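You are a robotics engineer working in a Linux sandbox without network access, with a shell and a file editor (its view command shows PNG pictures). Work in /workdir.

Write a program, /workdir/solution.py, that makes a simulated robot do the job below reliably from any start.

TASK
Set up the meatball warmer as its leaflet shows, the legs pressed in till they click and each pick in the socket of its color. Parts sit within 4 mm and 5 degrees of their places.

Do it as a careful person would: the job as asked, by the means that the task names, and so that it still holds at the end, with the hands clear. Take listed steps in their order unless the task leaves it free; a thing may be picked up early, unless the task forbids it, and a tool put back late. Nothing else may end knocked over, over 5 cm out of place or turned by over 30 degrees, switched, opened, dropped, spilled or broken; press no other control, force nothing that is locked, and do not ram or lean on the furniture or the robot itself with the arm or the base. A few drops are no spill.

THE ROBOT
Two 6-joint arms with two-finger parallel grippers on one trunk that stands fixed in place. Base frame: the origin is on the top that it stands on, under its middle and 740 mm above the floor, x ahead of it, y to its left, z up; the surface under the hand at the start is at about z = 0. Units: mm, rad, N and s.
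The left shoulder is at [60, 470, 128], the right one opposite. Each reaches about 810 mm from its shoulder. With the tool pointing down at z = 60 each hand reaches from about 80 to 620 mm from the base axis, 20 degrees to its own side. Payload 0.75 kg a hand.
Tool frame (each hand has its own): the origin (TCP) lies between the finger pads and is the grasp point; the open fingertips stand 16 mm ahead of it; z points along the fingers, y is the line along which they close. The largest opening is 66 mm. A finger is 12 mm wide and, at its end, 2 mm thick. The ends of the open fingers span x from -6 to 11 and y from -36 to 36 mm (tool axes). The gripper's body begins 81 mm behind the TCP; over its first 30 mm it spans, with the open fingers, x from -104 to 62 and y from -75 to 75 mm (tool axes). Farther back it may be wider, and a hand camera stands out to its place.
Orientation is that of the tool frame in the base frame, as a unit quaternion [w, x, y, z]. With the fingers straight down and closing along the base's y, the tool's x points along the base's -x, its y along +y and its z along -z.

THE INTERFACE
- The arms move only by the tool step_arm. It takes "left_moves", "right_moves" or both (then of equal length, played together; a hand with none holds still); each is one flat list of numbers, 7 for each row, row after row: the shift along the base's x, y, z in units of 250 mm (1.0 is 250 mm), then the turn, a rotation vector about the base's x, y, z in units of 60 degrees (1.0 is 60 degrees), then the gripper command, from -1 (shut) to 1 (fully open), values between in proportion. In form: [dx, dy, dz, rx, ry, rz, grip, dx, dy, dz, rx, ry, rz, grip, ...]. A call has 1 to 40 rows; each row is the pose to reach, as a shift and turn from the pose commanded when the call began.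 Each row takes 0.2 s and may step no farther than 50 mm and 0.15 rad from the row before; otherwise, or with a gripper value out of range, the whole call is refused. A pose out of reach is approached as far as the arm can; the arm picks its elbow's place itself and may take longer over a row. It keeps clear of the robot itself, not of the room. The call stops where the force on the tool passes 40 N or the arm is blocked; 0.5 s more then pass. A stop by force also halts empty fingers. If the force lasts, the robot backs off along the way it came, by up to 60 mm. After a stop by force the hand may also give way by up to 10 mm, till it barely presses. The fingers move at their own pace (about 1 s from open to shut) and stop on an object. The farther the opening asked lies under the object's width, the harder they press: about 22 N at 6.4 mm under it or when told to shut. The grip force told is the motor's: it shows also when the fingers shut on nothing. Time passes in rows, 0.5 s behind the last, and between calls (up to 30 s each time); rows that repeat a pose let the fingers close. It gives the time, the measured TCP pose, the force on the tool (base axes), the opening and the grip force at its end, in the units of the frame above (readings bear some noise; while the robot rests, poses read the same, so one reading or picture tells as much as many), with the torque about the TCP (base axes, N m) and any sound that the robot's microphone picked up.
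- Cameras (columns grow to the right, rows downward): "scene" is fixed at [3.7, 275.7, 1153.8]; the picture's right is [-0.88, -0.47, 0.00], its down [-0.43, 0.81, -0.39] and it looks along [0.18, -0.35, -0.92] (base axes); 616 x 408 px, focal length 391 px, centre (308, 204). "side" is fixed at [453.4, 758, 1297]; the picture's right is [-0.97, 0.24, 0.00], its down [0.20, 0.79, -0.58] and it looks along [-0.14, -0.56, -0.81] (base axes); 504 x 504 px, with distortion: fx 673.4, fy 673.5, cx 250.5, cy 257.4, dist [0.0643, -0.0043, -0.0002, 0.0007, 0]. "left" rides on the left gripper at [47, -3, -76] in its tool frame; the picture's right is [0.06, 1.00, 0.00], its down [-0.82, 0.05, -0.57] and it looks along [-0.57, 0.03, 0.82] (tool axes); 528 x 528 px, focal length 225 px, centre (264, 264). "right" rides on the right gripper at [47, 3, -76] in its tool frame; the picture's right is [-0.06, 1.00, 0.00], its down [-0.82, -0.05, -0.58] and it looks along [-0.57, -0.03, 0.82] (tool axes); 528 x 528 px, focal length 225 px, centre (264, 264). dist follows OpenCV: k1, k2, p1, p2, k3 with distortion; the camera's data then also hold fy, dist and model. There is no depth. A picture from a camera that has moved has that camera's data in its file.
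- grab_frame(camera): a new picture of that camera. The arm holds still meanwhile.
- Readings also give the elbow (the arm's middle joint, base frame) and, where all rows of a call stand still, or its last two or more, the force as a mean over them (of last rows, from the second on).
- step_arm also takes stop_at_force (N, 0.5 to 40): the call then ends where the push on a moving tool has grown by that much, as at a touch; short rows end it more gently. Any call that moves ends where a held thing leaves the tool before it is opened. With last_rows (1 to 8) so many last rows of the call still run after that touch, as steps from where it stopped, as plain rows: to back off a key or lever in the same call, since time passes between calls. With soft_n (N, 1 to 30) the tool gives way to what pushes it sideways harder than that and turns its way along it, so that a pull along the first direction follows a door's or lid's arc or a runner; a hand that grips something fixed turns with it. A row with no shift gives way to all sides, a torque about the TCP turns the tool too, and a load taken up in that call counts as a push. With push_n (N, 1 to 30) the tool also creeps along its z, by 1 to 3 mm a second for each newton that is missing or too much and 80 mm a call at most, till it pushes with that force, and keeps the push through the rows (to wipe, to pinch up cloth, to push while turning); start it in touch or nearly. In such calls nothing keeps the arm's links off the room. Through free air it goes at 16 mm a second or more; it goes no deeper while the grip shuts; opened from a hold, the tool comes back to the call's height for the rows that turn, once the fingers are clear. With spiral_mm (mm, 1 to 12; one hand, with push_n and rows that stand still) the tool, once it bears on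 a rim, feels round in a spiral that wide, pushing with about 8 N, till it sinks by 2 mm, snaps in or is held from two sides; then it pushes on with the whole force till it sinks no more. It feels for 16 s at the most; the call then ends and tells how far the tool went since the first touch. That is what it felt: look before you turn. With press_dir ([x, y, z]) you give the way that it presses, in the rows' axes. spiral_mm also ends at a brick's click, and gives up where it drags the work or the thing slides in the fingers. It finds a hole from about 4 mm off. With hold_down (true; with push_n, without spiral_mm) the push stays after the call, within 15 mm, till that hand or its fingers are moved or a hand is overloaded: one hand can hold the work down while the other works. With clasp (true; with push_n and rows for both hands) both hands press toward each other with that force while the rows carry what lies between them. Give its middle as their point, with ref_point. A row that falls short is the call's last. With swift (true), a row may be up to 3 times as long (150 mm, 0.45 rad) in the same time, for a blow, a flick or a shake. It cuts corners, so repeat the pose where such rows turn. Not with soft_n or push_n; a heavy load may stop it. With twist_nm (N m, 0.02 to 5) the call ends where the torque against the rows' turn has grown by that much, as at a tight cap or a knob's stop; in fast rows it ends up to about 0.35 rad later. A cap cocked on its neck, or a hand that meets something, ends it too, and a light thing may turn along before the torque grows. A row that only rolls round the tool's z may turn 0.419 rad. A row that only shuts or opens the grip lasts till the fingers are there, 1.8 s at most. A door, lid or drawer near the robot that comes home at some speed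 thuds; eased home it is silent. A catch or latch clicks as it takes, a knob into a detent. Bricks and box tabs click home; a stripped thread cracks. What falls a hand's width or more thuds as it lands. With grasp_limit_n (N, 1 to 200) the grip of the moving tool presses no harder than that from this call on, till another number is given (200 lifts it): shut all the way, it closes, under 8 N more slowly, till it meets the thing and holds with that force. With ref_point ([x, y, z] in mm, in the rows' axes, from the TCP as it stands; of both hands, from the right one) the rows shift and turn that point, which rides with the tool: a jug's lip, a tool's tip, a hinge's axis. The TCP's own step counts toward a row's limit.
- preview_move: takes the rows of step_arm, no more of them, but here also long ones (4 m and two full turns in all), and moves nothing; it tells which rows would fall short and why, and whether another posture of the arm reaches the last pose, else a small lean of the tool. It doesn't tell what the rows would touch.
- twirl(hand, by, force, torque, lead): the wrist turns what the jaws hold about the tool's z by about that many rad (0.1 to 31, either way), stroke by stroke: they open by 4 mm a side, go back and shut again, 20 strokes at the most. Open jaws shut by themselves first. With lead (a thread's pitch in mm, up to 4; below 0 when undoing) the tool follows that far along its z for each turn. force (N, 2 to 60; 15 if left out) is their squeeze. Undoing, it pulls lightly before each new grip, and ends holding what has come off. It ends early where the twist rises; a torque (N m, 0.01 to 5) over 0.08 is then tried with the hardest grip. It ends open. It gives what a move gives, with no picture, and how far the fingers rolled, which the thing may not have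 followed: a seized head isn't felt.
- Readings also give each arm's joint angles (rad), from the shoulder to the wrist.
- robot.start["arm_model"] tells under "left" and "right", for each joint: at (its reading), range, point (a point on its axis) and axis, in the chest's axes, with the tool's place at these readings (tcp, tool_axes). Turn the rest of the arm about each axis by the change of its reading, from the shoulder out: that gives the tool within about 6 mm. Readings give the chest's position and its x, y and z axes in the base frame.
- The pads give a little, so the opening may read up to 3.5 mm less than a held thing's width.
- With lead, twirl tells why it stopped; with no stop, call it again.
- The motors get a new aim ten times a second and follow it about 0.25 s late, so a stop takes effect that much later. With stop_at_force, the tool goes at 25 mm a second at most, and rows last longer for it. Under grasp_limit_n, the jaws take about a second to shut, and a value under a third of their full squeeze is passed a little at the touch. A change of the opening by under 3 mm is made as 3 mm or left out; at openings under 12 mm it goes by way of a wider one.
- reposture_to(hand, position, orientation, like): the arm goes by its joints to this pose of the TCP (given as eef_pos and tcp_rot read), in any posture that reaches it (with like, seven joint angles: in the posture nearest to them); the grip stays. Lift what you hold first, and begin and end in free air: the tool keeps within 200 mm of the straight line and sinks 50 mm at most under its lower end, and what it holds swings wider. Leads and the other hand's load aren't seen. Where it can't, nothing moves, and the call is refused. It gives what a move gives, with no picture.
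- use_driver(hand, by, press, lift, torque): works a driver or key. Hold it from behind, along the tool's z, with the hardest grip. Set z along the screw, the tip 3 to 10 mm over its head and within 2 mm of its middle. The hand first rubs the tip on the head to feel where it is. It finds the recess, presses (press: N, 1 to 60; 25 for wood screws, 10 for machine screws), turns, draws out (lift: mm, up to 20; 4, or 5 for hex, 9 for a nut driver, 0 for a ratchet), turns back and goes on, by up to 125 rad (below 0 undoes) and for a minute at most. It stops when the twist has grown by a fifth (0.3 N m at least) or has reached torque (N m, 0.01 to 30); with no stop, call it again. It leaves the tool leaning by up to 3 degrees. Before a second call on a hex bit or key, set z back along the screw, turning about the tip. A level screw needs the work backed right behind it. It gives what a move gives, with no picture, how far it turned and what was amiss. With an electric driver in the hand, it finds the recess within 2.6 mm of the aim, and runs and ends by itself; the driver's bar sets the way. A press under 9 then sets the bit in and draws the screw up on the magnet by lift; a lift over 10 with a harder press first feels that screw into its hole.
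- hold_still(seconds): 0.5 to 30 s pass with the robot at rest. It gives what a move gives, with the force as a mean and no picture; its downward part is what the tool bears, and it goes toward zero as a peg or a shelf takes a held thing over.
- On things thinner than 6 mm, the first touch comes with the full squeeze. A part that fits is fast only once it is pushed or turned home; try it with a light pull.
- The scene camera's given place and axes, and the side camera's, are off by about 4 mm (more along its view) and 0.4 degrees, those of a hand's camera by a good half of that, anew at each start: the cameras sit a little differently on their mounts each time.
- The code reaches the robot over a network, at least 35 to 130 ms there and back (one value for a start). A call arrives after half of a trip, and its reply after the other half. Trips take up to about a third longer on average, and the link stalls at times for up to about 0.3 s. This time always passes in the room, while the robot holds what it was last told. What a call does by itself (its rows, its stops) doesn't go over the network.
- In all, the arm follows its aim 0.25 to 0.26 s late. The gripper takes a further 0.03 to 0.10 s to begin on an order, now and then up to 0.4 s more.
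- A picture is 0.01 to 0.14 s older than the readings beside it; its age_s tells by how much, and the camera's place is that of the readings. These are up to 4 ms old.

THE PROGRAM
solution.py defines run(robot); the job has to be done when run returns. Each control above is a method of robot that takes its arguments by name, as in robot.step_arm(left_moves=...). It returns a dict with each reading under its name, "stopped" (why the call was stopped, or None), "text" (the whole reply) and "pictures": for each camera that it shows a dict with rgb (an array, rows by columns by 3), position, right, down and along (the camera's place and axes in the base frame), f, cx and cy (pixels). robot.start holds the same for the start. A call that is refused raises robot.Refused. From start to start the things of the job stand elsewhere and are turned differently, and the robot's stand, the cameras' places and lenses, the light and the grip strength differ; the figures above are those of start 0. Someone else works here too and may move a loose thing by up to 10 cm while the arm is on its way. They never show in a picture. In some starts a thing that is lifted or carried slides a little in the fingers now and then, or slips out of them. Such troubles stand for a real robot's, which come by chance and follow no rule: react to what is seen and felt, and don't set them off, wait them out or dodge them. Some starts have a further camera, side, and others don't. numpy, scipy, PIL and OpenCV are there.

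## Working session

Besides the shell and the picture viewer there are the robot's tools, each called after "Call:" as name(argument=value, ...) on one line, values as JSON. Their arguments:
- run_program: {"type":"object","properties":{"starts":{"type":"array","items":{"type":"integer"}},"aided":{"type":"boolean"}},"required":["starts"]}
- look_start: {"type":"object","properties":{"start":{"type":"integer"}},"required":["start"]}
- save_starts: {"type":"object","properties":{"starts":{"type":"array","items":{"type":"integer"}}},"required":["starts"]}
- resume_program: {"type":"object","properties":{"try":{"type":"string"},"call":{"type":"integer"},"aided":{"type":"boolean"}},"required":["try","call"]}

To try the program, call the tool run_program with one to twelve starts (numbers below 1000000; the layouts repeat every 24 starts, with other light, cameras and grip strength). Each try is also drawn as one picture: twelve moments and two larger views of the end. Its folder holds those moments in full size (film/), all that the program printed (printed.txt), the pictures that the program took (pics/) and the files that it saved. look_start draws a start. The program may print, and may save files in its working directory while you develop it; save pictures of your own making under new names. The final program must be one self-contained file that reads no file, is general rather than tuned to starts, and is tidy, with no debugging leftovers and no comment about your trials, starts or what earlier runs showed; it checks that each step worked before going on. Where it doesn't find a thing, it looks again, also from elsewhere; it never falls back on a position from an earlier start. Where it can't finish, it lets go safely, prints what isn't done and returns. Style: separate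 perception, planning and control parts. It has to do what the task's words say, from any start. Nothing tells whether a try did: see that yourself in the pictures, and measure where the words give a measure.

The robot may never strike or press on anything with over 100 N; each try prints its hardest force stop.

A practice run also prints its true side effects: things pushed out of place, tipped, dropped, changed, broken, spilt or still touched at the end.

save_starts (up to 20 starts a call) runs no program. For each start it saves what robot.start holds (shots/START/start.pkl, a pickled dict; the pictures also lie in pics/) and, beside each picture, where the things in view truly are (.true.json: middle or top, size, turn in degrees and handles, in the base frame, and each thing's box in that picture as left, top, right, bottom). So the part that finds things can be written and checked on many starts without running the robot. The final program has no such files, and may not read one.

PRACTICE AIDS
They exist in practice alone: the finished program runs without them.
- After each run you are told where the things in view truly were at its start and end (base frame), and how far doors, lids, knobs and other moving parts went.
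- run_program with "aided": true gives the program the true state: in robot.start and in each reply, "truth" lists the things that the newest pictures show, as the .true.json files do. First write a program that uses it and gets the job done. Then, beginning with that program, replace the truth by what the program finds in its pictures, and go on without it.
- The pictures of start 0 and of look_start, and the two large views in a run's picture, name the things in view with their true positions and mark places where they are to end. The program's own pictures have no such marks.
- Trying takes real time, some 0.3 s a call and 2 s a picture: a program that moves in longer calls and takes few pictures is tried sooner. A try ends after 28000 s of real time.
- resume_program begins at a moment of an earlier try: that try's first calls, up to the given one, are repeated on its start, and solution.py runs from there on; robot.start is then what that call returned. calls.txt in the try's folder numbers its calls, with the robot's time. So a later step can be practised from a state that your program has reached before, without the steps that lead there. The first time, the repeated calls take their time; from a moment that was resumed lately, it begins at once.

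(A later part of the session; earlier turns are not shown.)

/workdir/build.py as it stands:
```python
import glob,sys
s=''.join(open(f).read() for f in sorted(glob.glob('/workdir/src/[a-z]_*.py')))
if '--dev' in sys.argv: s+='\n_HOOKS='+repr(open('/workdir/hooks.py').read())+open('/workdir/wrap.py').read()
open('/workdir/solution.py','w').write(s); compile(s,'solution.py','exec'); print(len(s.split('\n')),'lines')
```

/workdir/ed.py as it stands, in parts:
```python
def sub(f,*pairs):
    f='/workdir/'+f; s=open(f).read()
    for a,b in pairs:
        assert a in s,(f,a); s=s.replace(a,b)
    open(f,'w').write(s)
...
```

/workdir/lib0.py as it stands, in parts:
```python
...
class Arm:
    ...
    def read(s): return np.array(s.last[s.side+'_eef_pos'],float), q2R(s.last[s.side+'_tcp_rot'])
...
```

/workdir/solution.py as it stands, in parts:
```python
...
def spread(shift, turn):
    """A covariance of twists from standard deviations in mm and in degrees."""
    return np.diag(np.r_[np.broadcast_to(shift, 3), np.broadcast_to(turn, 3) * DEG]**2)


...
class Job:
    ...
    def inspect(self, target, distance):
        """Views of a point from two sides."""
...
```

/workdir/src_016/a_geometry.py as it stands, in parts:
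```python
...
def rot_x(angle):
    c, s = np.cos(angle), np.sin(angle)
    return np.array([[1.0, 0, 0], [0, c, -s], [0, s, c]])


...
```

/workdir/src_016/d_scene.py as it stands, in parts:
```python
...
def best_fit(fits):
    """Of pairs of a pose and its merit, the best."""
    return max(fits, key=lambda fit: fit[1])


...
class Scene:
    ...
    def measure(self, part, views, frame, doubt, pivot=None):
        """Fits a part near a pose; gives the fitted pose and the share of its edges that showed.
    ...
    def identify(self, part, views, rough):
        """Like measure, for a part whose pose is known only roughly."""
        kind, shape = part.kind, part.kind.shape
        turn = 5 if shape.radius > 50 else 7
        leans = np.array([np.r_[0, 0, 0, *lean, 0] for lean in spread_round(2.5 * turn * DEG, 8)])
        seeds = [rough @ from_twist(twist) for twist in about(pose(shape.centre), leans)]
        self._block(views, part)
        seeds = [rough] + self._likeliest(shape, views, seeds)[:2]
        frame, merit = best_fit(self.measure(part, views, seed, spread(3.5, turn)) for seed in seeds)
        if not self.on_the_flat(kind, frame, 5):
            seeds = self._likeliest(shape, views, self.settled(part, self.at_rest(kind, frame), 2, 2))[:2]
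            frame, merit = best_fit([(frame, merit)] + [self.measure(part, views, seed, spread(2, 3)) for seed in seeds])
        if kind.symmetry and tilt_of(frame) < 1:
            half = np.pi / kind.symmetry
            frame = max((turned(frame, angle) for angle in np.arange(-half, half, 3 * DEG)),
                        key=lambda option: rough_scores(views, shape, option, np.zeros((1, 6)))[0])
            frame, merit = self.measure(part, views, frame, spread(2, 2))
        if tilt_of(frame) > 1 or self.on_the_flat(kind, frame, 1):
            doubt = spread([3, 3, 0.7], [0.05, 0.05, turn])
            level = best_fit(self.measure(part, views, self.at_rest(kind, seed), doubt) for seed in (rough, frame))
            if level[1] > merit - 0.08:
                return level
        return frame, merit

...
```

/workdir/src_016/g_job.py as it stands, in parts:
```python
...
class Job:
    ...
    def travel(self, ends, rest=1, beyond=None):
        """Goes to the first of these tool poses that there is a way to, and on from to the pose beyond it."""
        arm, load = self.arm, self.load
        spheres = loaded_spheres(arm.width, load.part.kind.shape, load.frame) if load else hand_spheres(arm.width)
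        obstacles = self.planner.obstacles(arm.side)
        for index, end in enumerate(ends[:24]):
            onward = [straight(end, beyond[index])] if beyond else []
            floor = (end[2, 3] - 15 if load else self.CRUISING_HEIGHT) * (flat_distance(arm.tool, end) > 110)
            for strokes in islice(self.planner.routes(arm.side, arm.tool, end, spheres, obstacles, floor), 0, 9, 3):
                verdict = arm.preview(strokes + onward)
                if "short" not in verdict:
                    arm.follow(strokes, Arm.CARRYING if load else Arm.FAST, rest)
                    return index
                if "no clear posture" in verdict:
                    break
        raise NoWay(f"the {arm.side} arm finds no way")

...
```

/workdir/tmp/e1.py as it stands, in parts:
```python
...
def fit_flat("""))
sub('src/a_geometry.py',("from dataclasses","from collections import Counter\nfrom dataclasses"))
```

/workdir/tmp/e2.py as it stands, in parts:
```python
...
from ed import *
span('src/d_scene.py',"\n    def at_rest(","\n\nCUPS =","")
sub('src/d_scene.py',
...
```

```bash
cd /workdir && cat src/e_planning.py src/f_control.py
```

```text
# --------------------------------------------------------------------------------------------
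# Planning
# --------------------------------------------------------------------------------------------

SIDES = ("left", "right")
OTHER_SIDE = {"left": "right", "right": "left"}
OUTWARD = {"left": 1, "right": -1}
FOREARM_SHAPE = Shape(tubes=[(0, 0, 0, 40, -30, FOREARM)])
FOREARM_SPHERES = np.array([[0, 0, z, 36] for z in range(0, 301, 50)])
LINE_OF_SIGHT = unit(np.array([-0.09, 0, 1]))    # through the middle of a hand camera's free field
FAR = 40.0
# The robot tends to refuse poses in which a hand reaches into these.
SHOULDER_ZONES = Shape(tubes=[(x, y, 0, 112, 0, 78) for x, y, _ in SHOULDERS.values()])


class Trouble(Exception):
    """A step did not go as planned."""


class NoWay(Trouble):
    """An arm can't get to where it is wanted."""


@dataclass(eq=False)
class Grasp:
    tool: np.ndarray     # in the part's frame
    width: float
    hover: float         # how far the hand comes down onto it
    cost: float = 0.0
    margin: float = 6.0  # between the part and each finger on the way down
    blind: bool = False  # the hand camera can't see the end that goes into the seat

    @property
    def opening(self):
        return self.width + 2 * self.margin


def pinch(middle, lowest, lean, radius=0.0, yaw=0.0):
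    """A tool pose whose pads centre on a height and whose tips reach down to another.

    The fingers close along a line through the part's axis, on a spot at this radius from it.
    """
    depth = (middle - lowest - 5 * abs(np.sin(lean * DEG))) / np.cos(lean * DEG)
    return (pose(axes=rot_z(yaw * DEG)) @ pose([0, radius, middle], tool_axes(0, lean * DEG))
            @ pose([0.085 * depth - 3.6, 0, depth - 16.2]))


def rim_grasps(middle, lowest, radius, yaws, width, hover, leans):
    return [Grasp(pinch(middle, lowest, lean, radius * side, yaw + 90 * side), width, hover, abs(lean - 6) / 40)
            for side, yaw, lean in product((-1, 1), yaws, leans)]


def lying_grasp(width, along, lean, yaw, roll=0, **options):
    """A grasp across a lying rod; with yaw 0 the rod's foot is on the hand camera's side."""
    depth = max(width / 2 - 1.8, 3.5) - abs(roll) / 20
    tool = pose([0, 0, along], rot_z(roll * DEG) @ rot_y(-90 * DEG)) @ pinch(0.8, -depth, lean, yaw=yaw)
    return Grasp(tool, width, 30, **options)


GRASPS = {
    CUPS: [Grasp(pinch(10.5, 6, lean), 45.6, 26, abs(lean - 5) / 40 + (6 - margin) / 6, margin)
           for lean in (-25, -12, 0, 12, 25) for margin in (6, 3.5)],
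    TEA_LIGHTS: [Grasp(pinch(16.5, 11.5, lean), 37.8, 26, abs(lean - 5) / 40 + (6 - margin) / 6, margin)
                 for lean in (-25, -12, 0, 12, 25) for margin in (6, 3.5)],
    LEGS: [Grasp(pinch(40, 28, lean), 14.6, 54, abs(lean - 12) / 30) for lean in (0, 12, 24)]
    + [lying_grasp(14.6, 46, lean, 0, cost=2) for lean in (-44, -35)]
    + [lying_grasp(14.6, 40, lean, 0, blind=True) for lean in (-15, 10, 35)],
    RINGS: rim_grasps(5, 1, 51.3, (30, 45, 60, 75, 90), 17.8, 28, (-10, 0, 10, 20, 30)),
    POTS: rim_grasps(58, 45, 56.4, (45, 60, 75, 90, 105, 120, 135), 2.8, 42, (-10, 0, 10, 20, 30)),
    LIDS: [Grasp(pinch(36, 27, lean), 27.6, 34, abs(lean - 25) / 60) for lean in (10, 25, 40)],
    PICKS: [lying_grasp(11.4, 88, lean, 0, cost=(lean + 44) / 10) for lean in (-44, -38)]
    + [lying_grasp(11.4, 92, lean, yaw, cost=abs(lean - 10) / 60, blind=True)
       for lean, yaw in product((-20, 0, 20, 40), (0, 180))],
}
# For rods that have fallen into a tight spot.
RESCUE_GRASPS = {
    kind: [lying_grasp(width, along, lean, yaw, roll, cost=abs(lean) / 60 + abs(roll) / 20, margin=3.5, blind=True)
           for (width, along), lean, yaw, roll in product(spots, (-45, -25, 0, 25, 45), (0, 180), (0, -20, 20))]
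    for kind, spots in ((LEGS, [(14.6, along) for along in (20, 38, 55)]),
                        (PICKS, [(3, 20), (3, 42), (3, 64), (11.4, 82), (11.4, 100), (11.4, 117)]))
}
# The fingertips stand on a leg's shoulder, with its pin between them.
PRESS_GRASPS = [Grasp(pinch(66, 63, lean), 6.6, 22, abs(lean) / 4, margin=2.2) for lean in (0, 8)]


@dataclass
class Seat:
    """Where a part is to be set down."""
    frame: np.ndarray
    depth: float = 0.0      # how far it sinks in from where it first meets the seat
    proud: float = 0.0      # how far it stays above the seat until it is pressed in
    final: bool = True

    def error(self, kind, frame):
        """How far a pose is off, as the largest share of what is allowed."""
        nearest = min(kind.alike(self.frame), key=lambda option: np.linalg.norm(option - frame))
        turn = np.arccos(min(1, frame[:3, 2] @ nearest[:3, 2]))
        if kind.symmetry and kind is not PICKS:
            turn = np.linalg.norm(to_twist(inverse(nearest) @ frame)[3:])
        # A pick leans as far as its socket lets it, so it is judged at the socket's mouth.
        mark, lean = (UP * 26, 8) if kind is PICKS else (kind.shape.centre, 4)
        shift = apply(frame, mark) - apply(nearest, mark)
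        return max(np.hypot(*shift[:2]) / 3.2, abs(shift[2]) / 2, turn / (lean * DEG))


@dataclass
class Move:
    grasp: Grasp
    start: np.ndarray    # the part's poses
    end: np.ndarray
    cost: float

    @property
    def hover(self):
        tool = self.start @ self.grasp.tool
        return shifted(tool, way_up(tool) * self.grasp.hover)


def dots(points):
    """Spheres of no size."""
    return np.c_[points, np.zeros(len(points))]


def loaded_spheres(width, shape, frame):
    """The hand's spheres, and points for a part that it holds."""
    return np.r_[hand_spheres(width), dots(apply(frame, shape.skin))]


def way_up(tool):
    """The direction nearest to up in which the fingers slide past what lies between them."""
    return unit(UP - tool[2, 1] * tool[:3, 1])


def gaps_to(tools, spheres, obstacles):
    """The gap between spheres that ride on the tool and each obstacle, at each tool pose."""
    tools = np.array(tools)
    points = (spheres[:, :3] @ tools[:, :3, :3].transpose(0, 2, 1) + tools[:, None, :3, 3]).reshape(-1, 3)
    radii = np.tile(spheres[:, 3], len(tools))
    gaps = np.full((len(obstacles), len(points)), FAR)
    for row, (shape, frame) in zip(gaps, obstacles):
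        near = np.linalg.norm(points - apply(frame, shape.centre), axis=1) < shape.radius + radii + FAR
        if near.any():
            row[near] = np.minimum(shape.distance(apply(inverse(frame), points[near])) - radii[near], FAR)
    return gaps.reshape(len(obstacles), len(tools), -1).min(2)


def clearance(tools, spheres, obstacles):
    return gaps_to(tools, spheres, obstacles).min(0)


def forearm_gaps(side, joints, obstacles):
    things = [obstacle for obstacle in obstacles if obstacle[0] is not ROBOT_BODY]
    return clearance([forearm_frame(side, angles) for angles in joints], FOREARM_SPHERES, things)


class Planner:
    """Chooses grasps, viewpoints and routes that the arms reach and that touch nothing."""
    TRAVEL_GAP = 14.0
    AWKWARD = 12.0

    def __init__(self, scene, calibration, arms):
        self.scene, self.calibration, self.arms = scene, calibration, arms
        self.random = np.random.default_rng(0)
        self.handy_spots = []

    def obstacles(self, side, without=None):
        other = self.arms[OTHER_SIDE[side]]
        return self.scene.obstacles(without) + [(hand_shape(MAX_OPENING), other.tool),
                                                (FOREARM_SHAPE, forearm_frame(other.side, other.joints))]

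    def room(self, side, tool):
        """How far a pose keeps the joints from their limits, the arm from the trunk and the elbow from the wall."""
        joints, board = self.calibration.joints(side, tool), self.scene.board
        elbow = SHOULDERS[side] + rot_z(joints[0])[:, 0] * UPPER_ARM[2] * np.sin(joints[1])
        return min(joint_room(joints), 2 * (WAIST_INWARD + joints[0] * OUTWARD[side]),
                   ((elbow - board[:3, 3]) @ board[:3, 1] - RIGHT_WALL - 45) / 100)

    def handholds(self, side, part, frame, grasp):
        """The ways to have a grasp on a part at a pose, as (cost, the part's pose), the cheapest first."""
        options, tools = [], []
        for option in part.kind.alike(frame):
            tool = option @ grasp.tool
            way = [shifted(tool, way_up(tool) * height) for height in (0, 10, grasp.hover, grasp.hover + 35)]
            room = min(self.room(side, way[0]), self.room(side, way[2])) if tool[2, 2] < -0.2 else 0
            if room > 0.03:
                turn = wrap(heading(-tool[:3, 0]) - heading(tool[:3, 3] - SHOULDERS[side]))
                options.append((0.14 / room + 0.12 * abs(turn) + 4 * max(0, 0.15 - self.room(side, way[3])), option))
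                tools += way
        if not options:
            return []
        obstacles = self.scene.obstacles(part)
        gaps = gaps_to(tools, hand_spheres(grasp.opening), [(SHOULDER_ZONES, pose())] + obstacles)
        zone_gaps, *gaps = gaps.reshape(len(gaps), -1, 4).min(2)
        if np.min(gaps, axis=0).max() < 0.3:
            return []
        joints = [self.calibration.joints(side, tool) for tool in tools[::4]]
        gaps = np.vstack([*gaps, forearm_gaps(side, joints, obstacles) - 5]).T
        return sorted(((cost + (1.5 / (gap + 0.5)).sum() + max(0, 8 - zone_gap) / 4, option)
                       for (cost, option), gap, zone_gap in zip(options, gaps, zone_gaps) if gap.min() > 0.3),
                      key=lambda option: option[0])

    def moves(self, side, part, start, seat, grasps=None):
        """The ways for one arm to take a part from a pose to a seat, the cheapest first."""
        moves = []
        for grasp in grasps or GRASPS[part.kind]:
            takes = self.handholds(side, part, start, grasp)
            puts = self.handholds(side, part, seat.frame, grasp) if takes else []
            extra = grasp.cost + 2 * part.mishaps[grasp] + self.AWKWARD * (grasp.blind and seat.final)
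            moves += [Move(grasp, frame, puts[0][1], extra + cost + puts[0][0]) for cost, frame in takes[:8:2] if puts]
        return sorted(moves, key=lambda move: move.cost)

    def plan(self, part, seat, working, grasps=None):
        """An arm, its ways to move a part, and where to: the seat, or a place to take it anew from."""
        options = [(moves[0].cost + 0.5 * (side != working), side, moves, seat) for side in SIDES
                   if (moves := self.moves(side, part, part.frame, seat, grasps))]
        if not grasps and not any(cost < self.AWKWARD for cost, *_ in options):
            options += self._detours(part, seat, GRASPS[part.kind])
        if not grasps and not options:
            options += self._detours(part, seat, RESCUE_GRASPS.get(part.kind, []))
        for _, side, moves, target in sorted(options, key=lambda option: option[0]):
            moves = list(islice((move for move in moves[:16] if grasps or self._has_route(side, part, move)), 6))
            if moves:
                return side, moves, target
        raise Trouble(f"no grasp takes the {part} to its place")

    def _detours(self, part, seat, grasps):
        """Options that lay the part down somewhere, for the same or the other arm to take it anew."""
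        puts = {side: [grasp for grasp in GRASPS[part.kind]
                       if not grasp.blind and self.handholds(side, part, seat.frame, grasp)] for side in SIDES}
        for first in SIDES:
            holds = [(grasp.cost + 2 * part.mishaps[grasp] + options[0][0], grasp) for grasp in grasps
                     if (options := self.handholds(first, part, part.frame, grasp))]
            takes = [grasp for _, grasp in sorted(holds, key=lambda hold: hold[0])[:10]]
            for second in (side for side in SIDES if takes and puts[side]):
                for rest in self.stopovers(part, (second, puts[second]), (first, takes)):
                    there = self.moves(first, part, part.frame, rest, takes)
                    onward = self.moves(second, part, rest.frame, seat)
                    if any(self._has_route(second, part, move) for move in onward[:2]):
                        yield there[0].cost + onward[0].cost + 3, first, there, rest

    def _has_route(self, side, part, move):
        """Whether a way for the loaded hand turns up after a short search."""
        start, end = (raised(frame @ move.grasp.tool, 20) for frame in (move.start, move.end))
        spheres = loaded_spheres(move.grasp.width, part.kind.shape, inverse(move.grasp.tool))
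        return any(self.routes(side, start, end, spheres, self.scene.obstacles(part), bows=60))

    def stopovers(self, part, *hands):
        """Free places to lay a part at which each hand (side, grasps) has one of its grasps, the handiest first."""
        def rated(spots):
            return [(cost, spot) for spot in spots if (cost := self._unhandiness(part, spot, hands)) < np.inf]

        def handiest(options):
            return sorted(options, key=lambda option: option[0])[:5]

        options = rated(self.handy_spots)
        for _ in range(60):
            if len(options) < 15:
                options += rated(self.random.uniform((130, -450, -np.pi), (500, 450, np.pi), (1000, 3)))
        options = handiest(options)
        for scale in (1, 0.7, 0.4):
            options = [handiest([option] + rated(option[1] + scale * self.random.normal(0, (12, 15, 0.2), (30, 3))))[0]
                       for option in options]
        self.handy_spots += [spot for _, spot in options]
        return [Seat(self._laid(part.kind, spot), final=False) for _, spot in handiest(options)]

    def _laid(self, kind, spot):
        """A part's pose when it lies with its middle on a spot (x, y, heading)."""
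        rest = kind.rests[-1]
        return (pose([*spot[:2], self.scene.ground(spot[None, :2])[0]], rot_z(spot[2]))
                @ shifted(rest, -apply(rest, kind.shape.centre) * [1, 1, 0]))

    def _unhandiness(self, part, spot, hands):
        """What it costs the hands to have a part on a spot; infinite unless the spot is level, free and in reach."""
        if any(np.linalg.norm(spot[:2] - SHOULDERS[side][:2]) > 680 for side, _ in hands):
            return np.inf
        frame = self._laid(part.kind, spot)
        if not self.scene.on_the_flat(part.kind, frame, 10):
            return np.inf
        total = 0
        for side, grasps in hands:
            total += min((grasp.cost + cost for grasp in grasps
                          for cost, _ in self.handholds(side, part, frame, grasp)), default=np.inf)
            if total == np.inf:
                return total
        return total if clearance([frame], dots(part.kind.shape.skin), self.scene.others(part)) > 20 else np.inf

    def routes(self, side, start, end, spheres, obstacles, floor=0, bows=250):
        """Lists of strokes (up, across and down) from one pose to another that stay clear, the plainest first."""
        ends = np.array([start, end])
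        end_gaps = clearance(ends, spheres, obstacles)
        least_room = min(0, self.room(side, start), self.room(side, end)) - 0.03
        # Near its ends a route may keep as close to things as it would high above them, or at last as they do.
        allowances = clearance([raised(tool, 200) for tool in ends], spheres, obstacles), end_gaps
        for beside, (heights, sweep) in product(allowances, self._sweeps(side, ends[:, 2, 3].min(), floor, bows)):
            over_start, over_end = (raised(tool, max(0, height - tool[2, 3])) for tool, height in zip(ends, heights))
            if min(self.room(side, over_start), self.room(side, over_end)) < least_room:
                continue
            strokes = [straight(start, over_start), sweep(over_start, over_end), straight(over_end, end)]
            up, across, down = ([stroke(0)] + waypoints(stroke, 25, 0.2) for stroke in strokes)
            away = np.linalg.norm(np.array(across)[:, None, :2, 3] - ends[:, :2, 3], axis=2)
            needed = np.r_[np.full(len(up), min(end_gaps[0] - 1.5, 4)),
                           np.minimum((beside - 1.5 + 0.2 * away).min(1), self.TRAVEL_GAP),
                           np.full(len(down), min(end_gaps[1] - 1.5, 4))]
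            tools = up + across + down
            if (all(self.room(side, tool) > least_room for tool in across[::2])
                    and (clearance(tools, spheres, obstacles) > needed).all()
                    and self._arm_follows(side, tools, obstacles)):
                yield strokes

    def viewpoints(self, side, target, distance, obstacles, cost):
        """Tool poses that show a point to the hand camera, the cheapest first."""
        radial = heading(target - SHOULDERS[side])
        offset = self.calibration.mounts[side][:3, 3] + distance * LINE_OF_SIGHT
        options = []
        for turn, lean in product(np.arange(-120, 121, 30) * DEG, np.arange(-30, 61, 15) * DEG):
            axes = tool_axes(radial + turn, lean)
            tool = pose(target - axes @ offset, axes)
            room = self.room(side, tool)
            if room > 0.05:
                options.append((cost(tool) + 0.15 * abs(turn) + max(0, 0.25 - room), tool))
        tools = [tool for _, tool in sorted(options, key=lambda option: option[0])]
        gaps = clearance(tools, hand_spheres(MAX_OPENING), obstacles) if tools else []
        return [tool for tool, gap in zip(tools, gaps) if gap > 20
                and forearm_gaps(side, [self.calibration.joints(side, tool)], obstacles) > 12]

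    def _arm_follows(self, side, tools, obstacles):
        """Whether the joints run smoothly through these poses, and the forearm stays clear."""
        joints = [self.calibration.joints(side, tool) for tool in tools]
        gaps = forearm_gaps(side, joints, obstacles)
        return np.abs(np.diff(joints, axis=0)).max() < 0.55 and gaps.min() > min(10, gaps[0] - 2, gaps[-1] - 2)

    def _sweeps(self, side, lowest, floor, bows):
        """Ways across with the heights of their ends: straight, by the joints, and then ever wider bows."""
        def by_joints(start, end, bow=0.0):
            first, last = (self.calibration.joints(side, tool) for tool in (start, end))
            return lambda share: self.calibration.tool(side, first + share * (last - first)
                                                       + bow * np.sin(np.pi * share))

        heights = lowest + np.array([0, 12, 25, 40, 60, 85, 115, 150, 200, 260])
        for levels in (heights[heights >= floor], heights[heights < floor]):
            for sweep, height in product((straight, by_joints), levels):
                yield (height, height), sweep
        random = np.random.default_rng(0)
        for width in np.minimum(0.3 + np.arange(bows) / 120, 1):
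            bow = width * random.normal([0, -0.15, 0, 0, 0, 0], [0.15, 0.2, 0.25, 0.2, 0.3, 0.2])
            yield lowest + 160 * width * random.random(2), partial(by_joints, bow=bow)


# --------------------------------------------------------------------------------------------
# Control
# --------------------------------------------------------------------------------------------

def reading_pose(reading, side):
    w, x, y, z = reading[f"{side}_tcp_rot"]
    return pose(reading[f"{side}_eef_pos"], Rotation.from_quat([x, y, z, w]).as_matrix())


def take_picture(robot, camera):
    return robot.grab_frame(camera=camera)["pictures"][camera]


class Arm:
    """Moves one tool to true poses, in spite of the friction and the sag of its joints.

    Friction makes each joint trail its aim by a fixed slack, so the aim is put ahead by that much
    whenever a joint has to move. What remains is taken up by reckoning the aim anew from the readings.
    """
    SAG = np.array([0, 0.45, 0.45, 0, 0, 0]) * DEG
    LEAST_MOVE = 0.04 * DEG
    FAST, CARRYING, SLOW = (34, 0.12), (24, 0.09), (5, 0.03)

    def __init__(self, robot, side, calibration):
        self.robot, self.side, self.calibration = robot, side, calibration
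        self.reading = robot.start
        self.aim = self.joints + self.SAG
        self.opening = MAX_OPENING

    @property
    def joints(self):
        return solve_joints(self.side, reading_pose(self.reading, self.side))

    @property
    def tool(self):
        return self.calibration.tool(self.side, self.joints)

    @property
    def width(self):
        return self.reading[f"{self.side}_width"]

    @property
    def push(self):
        return np.linalg.norm(self.reading[f"{self.side}_force"])

    @property
    def heard_click(self):
        return any(sound in str(self.reading.get("heard")) for sound in ("snap", "click"))

    def slack(self, joints):
        reach = np.linalg.norm((forward(self.side, joints)[:3, 3] - SHOULDERS[self.side])[:2])
        return np.array([0.12, np.clip(0.0014 * reach, 0.3, 0.75), 0.36, 0.13, 0.15, 0.14]) * DEG

    def follow(self, strokes, pace, rest=0, touching=False):
        """Runs along strokes; touching says that the tool may be held back at their end."""
        tools = [tool for stroke in strokes for tool in waypoints(stroke, *pace)]
        aims, moved, lead = self._aims(tools)
        self._play(aims + aims[-1:] * rest)
        if not touching:
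            joints, slack = self.joints, self.slack(self.joints)
            reckoned = np.where(moved, joints + lead, np.clip(self.aim, joints - slack, joints + slack))
            self.aim = self.aim + (1 if len(aims) > 5 else 0.7) * (reckoned - self.aim)

    def go(self, tool, touching=False):
        self.follow([straight(self.tool, tool)], self.SLOW, touching=touching)

    def home_in(self, target, way, point, tolerance):
        """Comes down a line to a pose in shrinking steps, till a point of the tool is near enough to the line."""
        for attempt in range(3):
            if attempt or (self.tool[:3, 3] - target[:3, 3]) @ way > 12:
                self.go(shifted(target, way * (8 + 3 * attempt)))
            for height in (4, 2.4, 1.4, 0.6, 0, -0.4):
                self.go(shifted(target, way * height))
                miss = np.linalg.norm(np.cross(apply(self.tool, point) - apply(target, point), way))
                if height < 3 and miss < tolerance:
                    return
            if miss < 1.6 * tolerance:
                return

    def relax(self):
        """Ends any push of the tool on what it touches."""
        self._play([self.joints])

    def grip(self, opening):
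        self.opening = min(opening, MAX_OPENING)
        self._play([self.aim])

    def preview(self, strokes):
        """What the robot says about following these strokes."""
        tools = [tool for stroke in strokes for tool in waypoints(stroke, 80, 0.4)] or [self.tool]
        try:
            return self.robot.preview_move(**self._rows([self.calibration.joints(self.side, tool)
                                                         for tool in tools[-40:]]))["text"]
        except self.robot.Refused:
            return ""

    def _aims(self, tools):
        anchor = self.joints
        lead, moved, aims = self.aim - anchor, np.zeros(6, bool), [self.aim]
        for tool in tools:
            goal = self.calibration.joints(self.side, tool)
            moves = np.abs(goal - anchor) > self.LEAST_MOVE
            lead = np.where(moves, np.sign(goal - anchor) * self.slack(goal), lead)
            anchor, moved = np.where(moves, goal, anchor), moved | moves
            steps = steps_between(self._commanded(aims[-1]), self._commanded(anchor + lead), 46, 0.14)
            aims += list(np.linspace(aims[-1], anchor + lead, int(steps) + 2)[1:])
        return aims[1:] or aims, moved, lead

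    def _commanded(self, aim):
        return forward(self.side, aim - self.SAG)

    def _rows(self, aims):
        start, turn, rows = self._commanded(self.aim), np.zeros(3), []
        for tool in map(self._commanded, aims):
            before, turn = turn, rotation_vector(tool[:3, :3] @ start[:3, :3].T)
            if np.linalg.norm(turn - before) > np.pi:      # past half a turn: keep on the same way round
                turn -= 2 * np.pi * unit(turn)
            rows += [*(tool[:3, 3] - start[:3, 3]) / 250, *turn / (60 * DEG), 2 * self.opening / MAX_OPENING - 1]
        return {f"{self.side}_moves": [float(value) for value in rows]}

    def _play(self, aims):
        for batch in np.array_split(aims, (len(aims) + 39) // 40):
            try:
                self.reading = self.robot.step_arm(**self._rows(batch))
            except self.robot.Refused as refusal:
                raise Trouble(f"the {self.side} arm refused a move ({refusal})") from refusal
            self.aim = batch[-1]
            if self.reading["stopped"] or "out of reach" in self.reading["text"]:
                self.aim = self.joints + self.SAG
                raise Trouble(f"the {self.side} arm was stopped ({self.reading['stopped'] or 'out of reach'})")
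```

```bash
cd /workdir && python3 build.py && awk 'length>120{print FILENAME":"FNR": "length}' solution.py; python3 -m pyflakes solution.py 2>&1 | head; python3 - <<'E'
import re,ast
s=open('solution.py').read(); t=ast.parse(s)
names=set()
for n in ast.walk(t):
    if isinstance(n,(ast.FunctionDef,ast.ClassDef)): names.add(n.name)
    if isinstance(n,ast.Name) and isinstance(n.ctx,ast.Store): names.add(n.id)
    if isinstance(n,ast.Attribute) and isinstance(n.ctx,ast.Store): names.add(n.attr)
    if isinstance(n,ast.alias): names.add(n.asname or n.name)
    if isinstance(n,ast.arg): names.add(n.arg)
for n in sorted(names):
    if len(re.findall(r'\b'+n+r'\b',s))<2: print('once',n)
E
cat tmp/fin.py; cat tmp/sum.py; ls runs | tail -12; ls runs/016_start143
```

```text
1997 lines
solution.py:968: 121
python3.13: No module named pyflakes
once __str__
once rot_x
import sys; sys.path.insert(0,'/workdir')
from dev import *
for f in sorted(glob.glob(f'runs/{sys.argv[1]}_start*/log.pkl')):
    L=load(f.split('/')[1]); last={}
    for name,kw,r in L:
        for t in r.get('truth') or []:
            if 'pick' in t['name'] or t['name'] in('small pot','pot lid','pot ring'): last[t['name']]=t
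    print(f.split('/')[1][9:],' '.join('%s:%s'%(k[:3],t.get('tilt')) for k,t in sorted(last.items())))
print(last['red pick'])
import sys,re,glob,collections
for f in sorted(glob.glob(f'/workdir/runs/{sys.argv[1]}_start*/trace.txt')):
    out=[]; cur=''
    for l in open(f):
        if 'GRABBED' in l: cur+='g'
        elif ' lower ' in l and 'TROUBLE' not in l: cur+='+' if 'True' in l else '-'
        elif 'PRESS' in l: cur+='P' if 'True' in l else 'p'
        elif 'TROUBLE in advance' in l: cur+='!'
        elif 'DONE' in l: w=l.split(); out.append('%s:%s(%s)'%(w[3][:3] if 'pick' in l else w[-2][:3],cur,w[-1][1:] if w[-1][0]=='0' else w[-1])); cur=''
        elif 'TROUBLE in assemble' in l: out.append('FAIL:'+cur); cur=''
        elif 'REVIEWED' in l: break
    print(f.split('/')[-2][9:],' '.join(out))
014_start109
014_start110
014_start111
015_start9
016_start123
016_start126
016_start127
016_start129
016_start134
016_start141
016_start142
016_start143
calls.txt
dump.pkl
film
film.png
log.pkl
pics
printed.txt
solution.py
states.pkl
trace.txt
```

```bash
cd /workdir && grep -n "rot_x" *.py tmp/*.py | grep -v "^solution.py" | cut -c1-80 | head -5; python3 - <<'E'
from ed import *
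import inspect,ed
print(inspect.getsource(ed))
E
```

```text
col.py:6:        return pose(t['centre'],rot_x(90*DEG))@pose([0,0,-62.3])
fake.py:41:        R=rot_x(90*DEG) if n=='pick' else rot_z((t['yaw']-30*(n=='rin
t4.py:22:sh,it=fitdims(pick,dict(w=5.8,top=125,r=1.8),[(views(r,[3,4,5]),pose([x
tmp/sol013.py:29:def rot_x(angle):
def sub(f,*pairs):
    f='/workdir/'+f; s=open(f).read()
    for a,b in pairs:
        assert a in s,(f,a); s=s.replace(a,b)
    open(f,'w').write(s)
def span(f,a,b,new):
    f='/workdir/'+f; s=open(f).read(); i=s.index(a); j=s.index(b,i) if b else len(s); open(f,'w').write(s[:i]+new+s[j:])
```

```bash
cd /workdir && python3 - <<'E'
from ed import *
sub('src/a_geometry.py',('''def rot_x(angle):
    c, s = np.cos(angle), np.sin(angle)
    return np.array([[1.0, 0, 0], [0, c, -s], [0, s, c]])


''',''))
sub('src/d_scene.py',('''            frame, merit = best_fit([(frame, merit)] + [self.measure(part, views, seed, spread(2, 3)) for seed in seeds])
''','''            leaning = [self.measure(part, views, seed, spread(2, 3)) for seed in seeds]
            frame, merit = best_fit([(frame, merit)] + leaning)
'''))
sub('src/g_job.py',('Goes to the first of these tool poses that there is a way to, and on from to the pose beyond it.','Goes to the first of these tool poses that it can get to and, later, on to the pose beyond it.'))
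E
sed -n 1,12p fake.py | cut -c1-160; python3 build.py && awk 'length>120' solution.py
```

```text
"""kinematics-only stand-in robot with truth-based perception: checks that the planning code runs"""
import pickle,json,glob,sys,time,numpy as np
exec(open('/workdir/solution.py').read())
class Fake:
    class Refused(Exception): pass
    def __init__(s,k=0):
        s.start=pickle.load(open(f'/workdir/shots/{k}/start.pkl','rb')); s.T={a:reading_pose(s.start,a) for a in SIDES}; s.w={a:66 for a in SIDES}; s.t=0
        s.m={a:inverse(s.T[a])@camera_pose(s.start['pictures'][a]) for a in SIDES}; s.pics=0
        T=json.load(open(glob.glob(f'/workdir/shots/{k}/pics/*scene.true.json')[0])); s.truth=T if isinstance(T,list) else T['things']
    def reading(s):
        r=dict(stopped=None,text='clock',heard='snap',clock=s.t)
        for a in SIDES:
1993 lines
```

```bash
cd /workdir && sed -i "s|^exec(open('/workdir/solution.py').read())|&\nrot_x=lambda a:rotation([a,0,0])|" fake.py && cp -r src src_017
```

```text
(no output)
```

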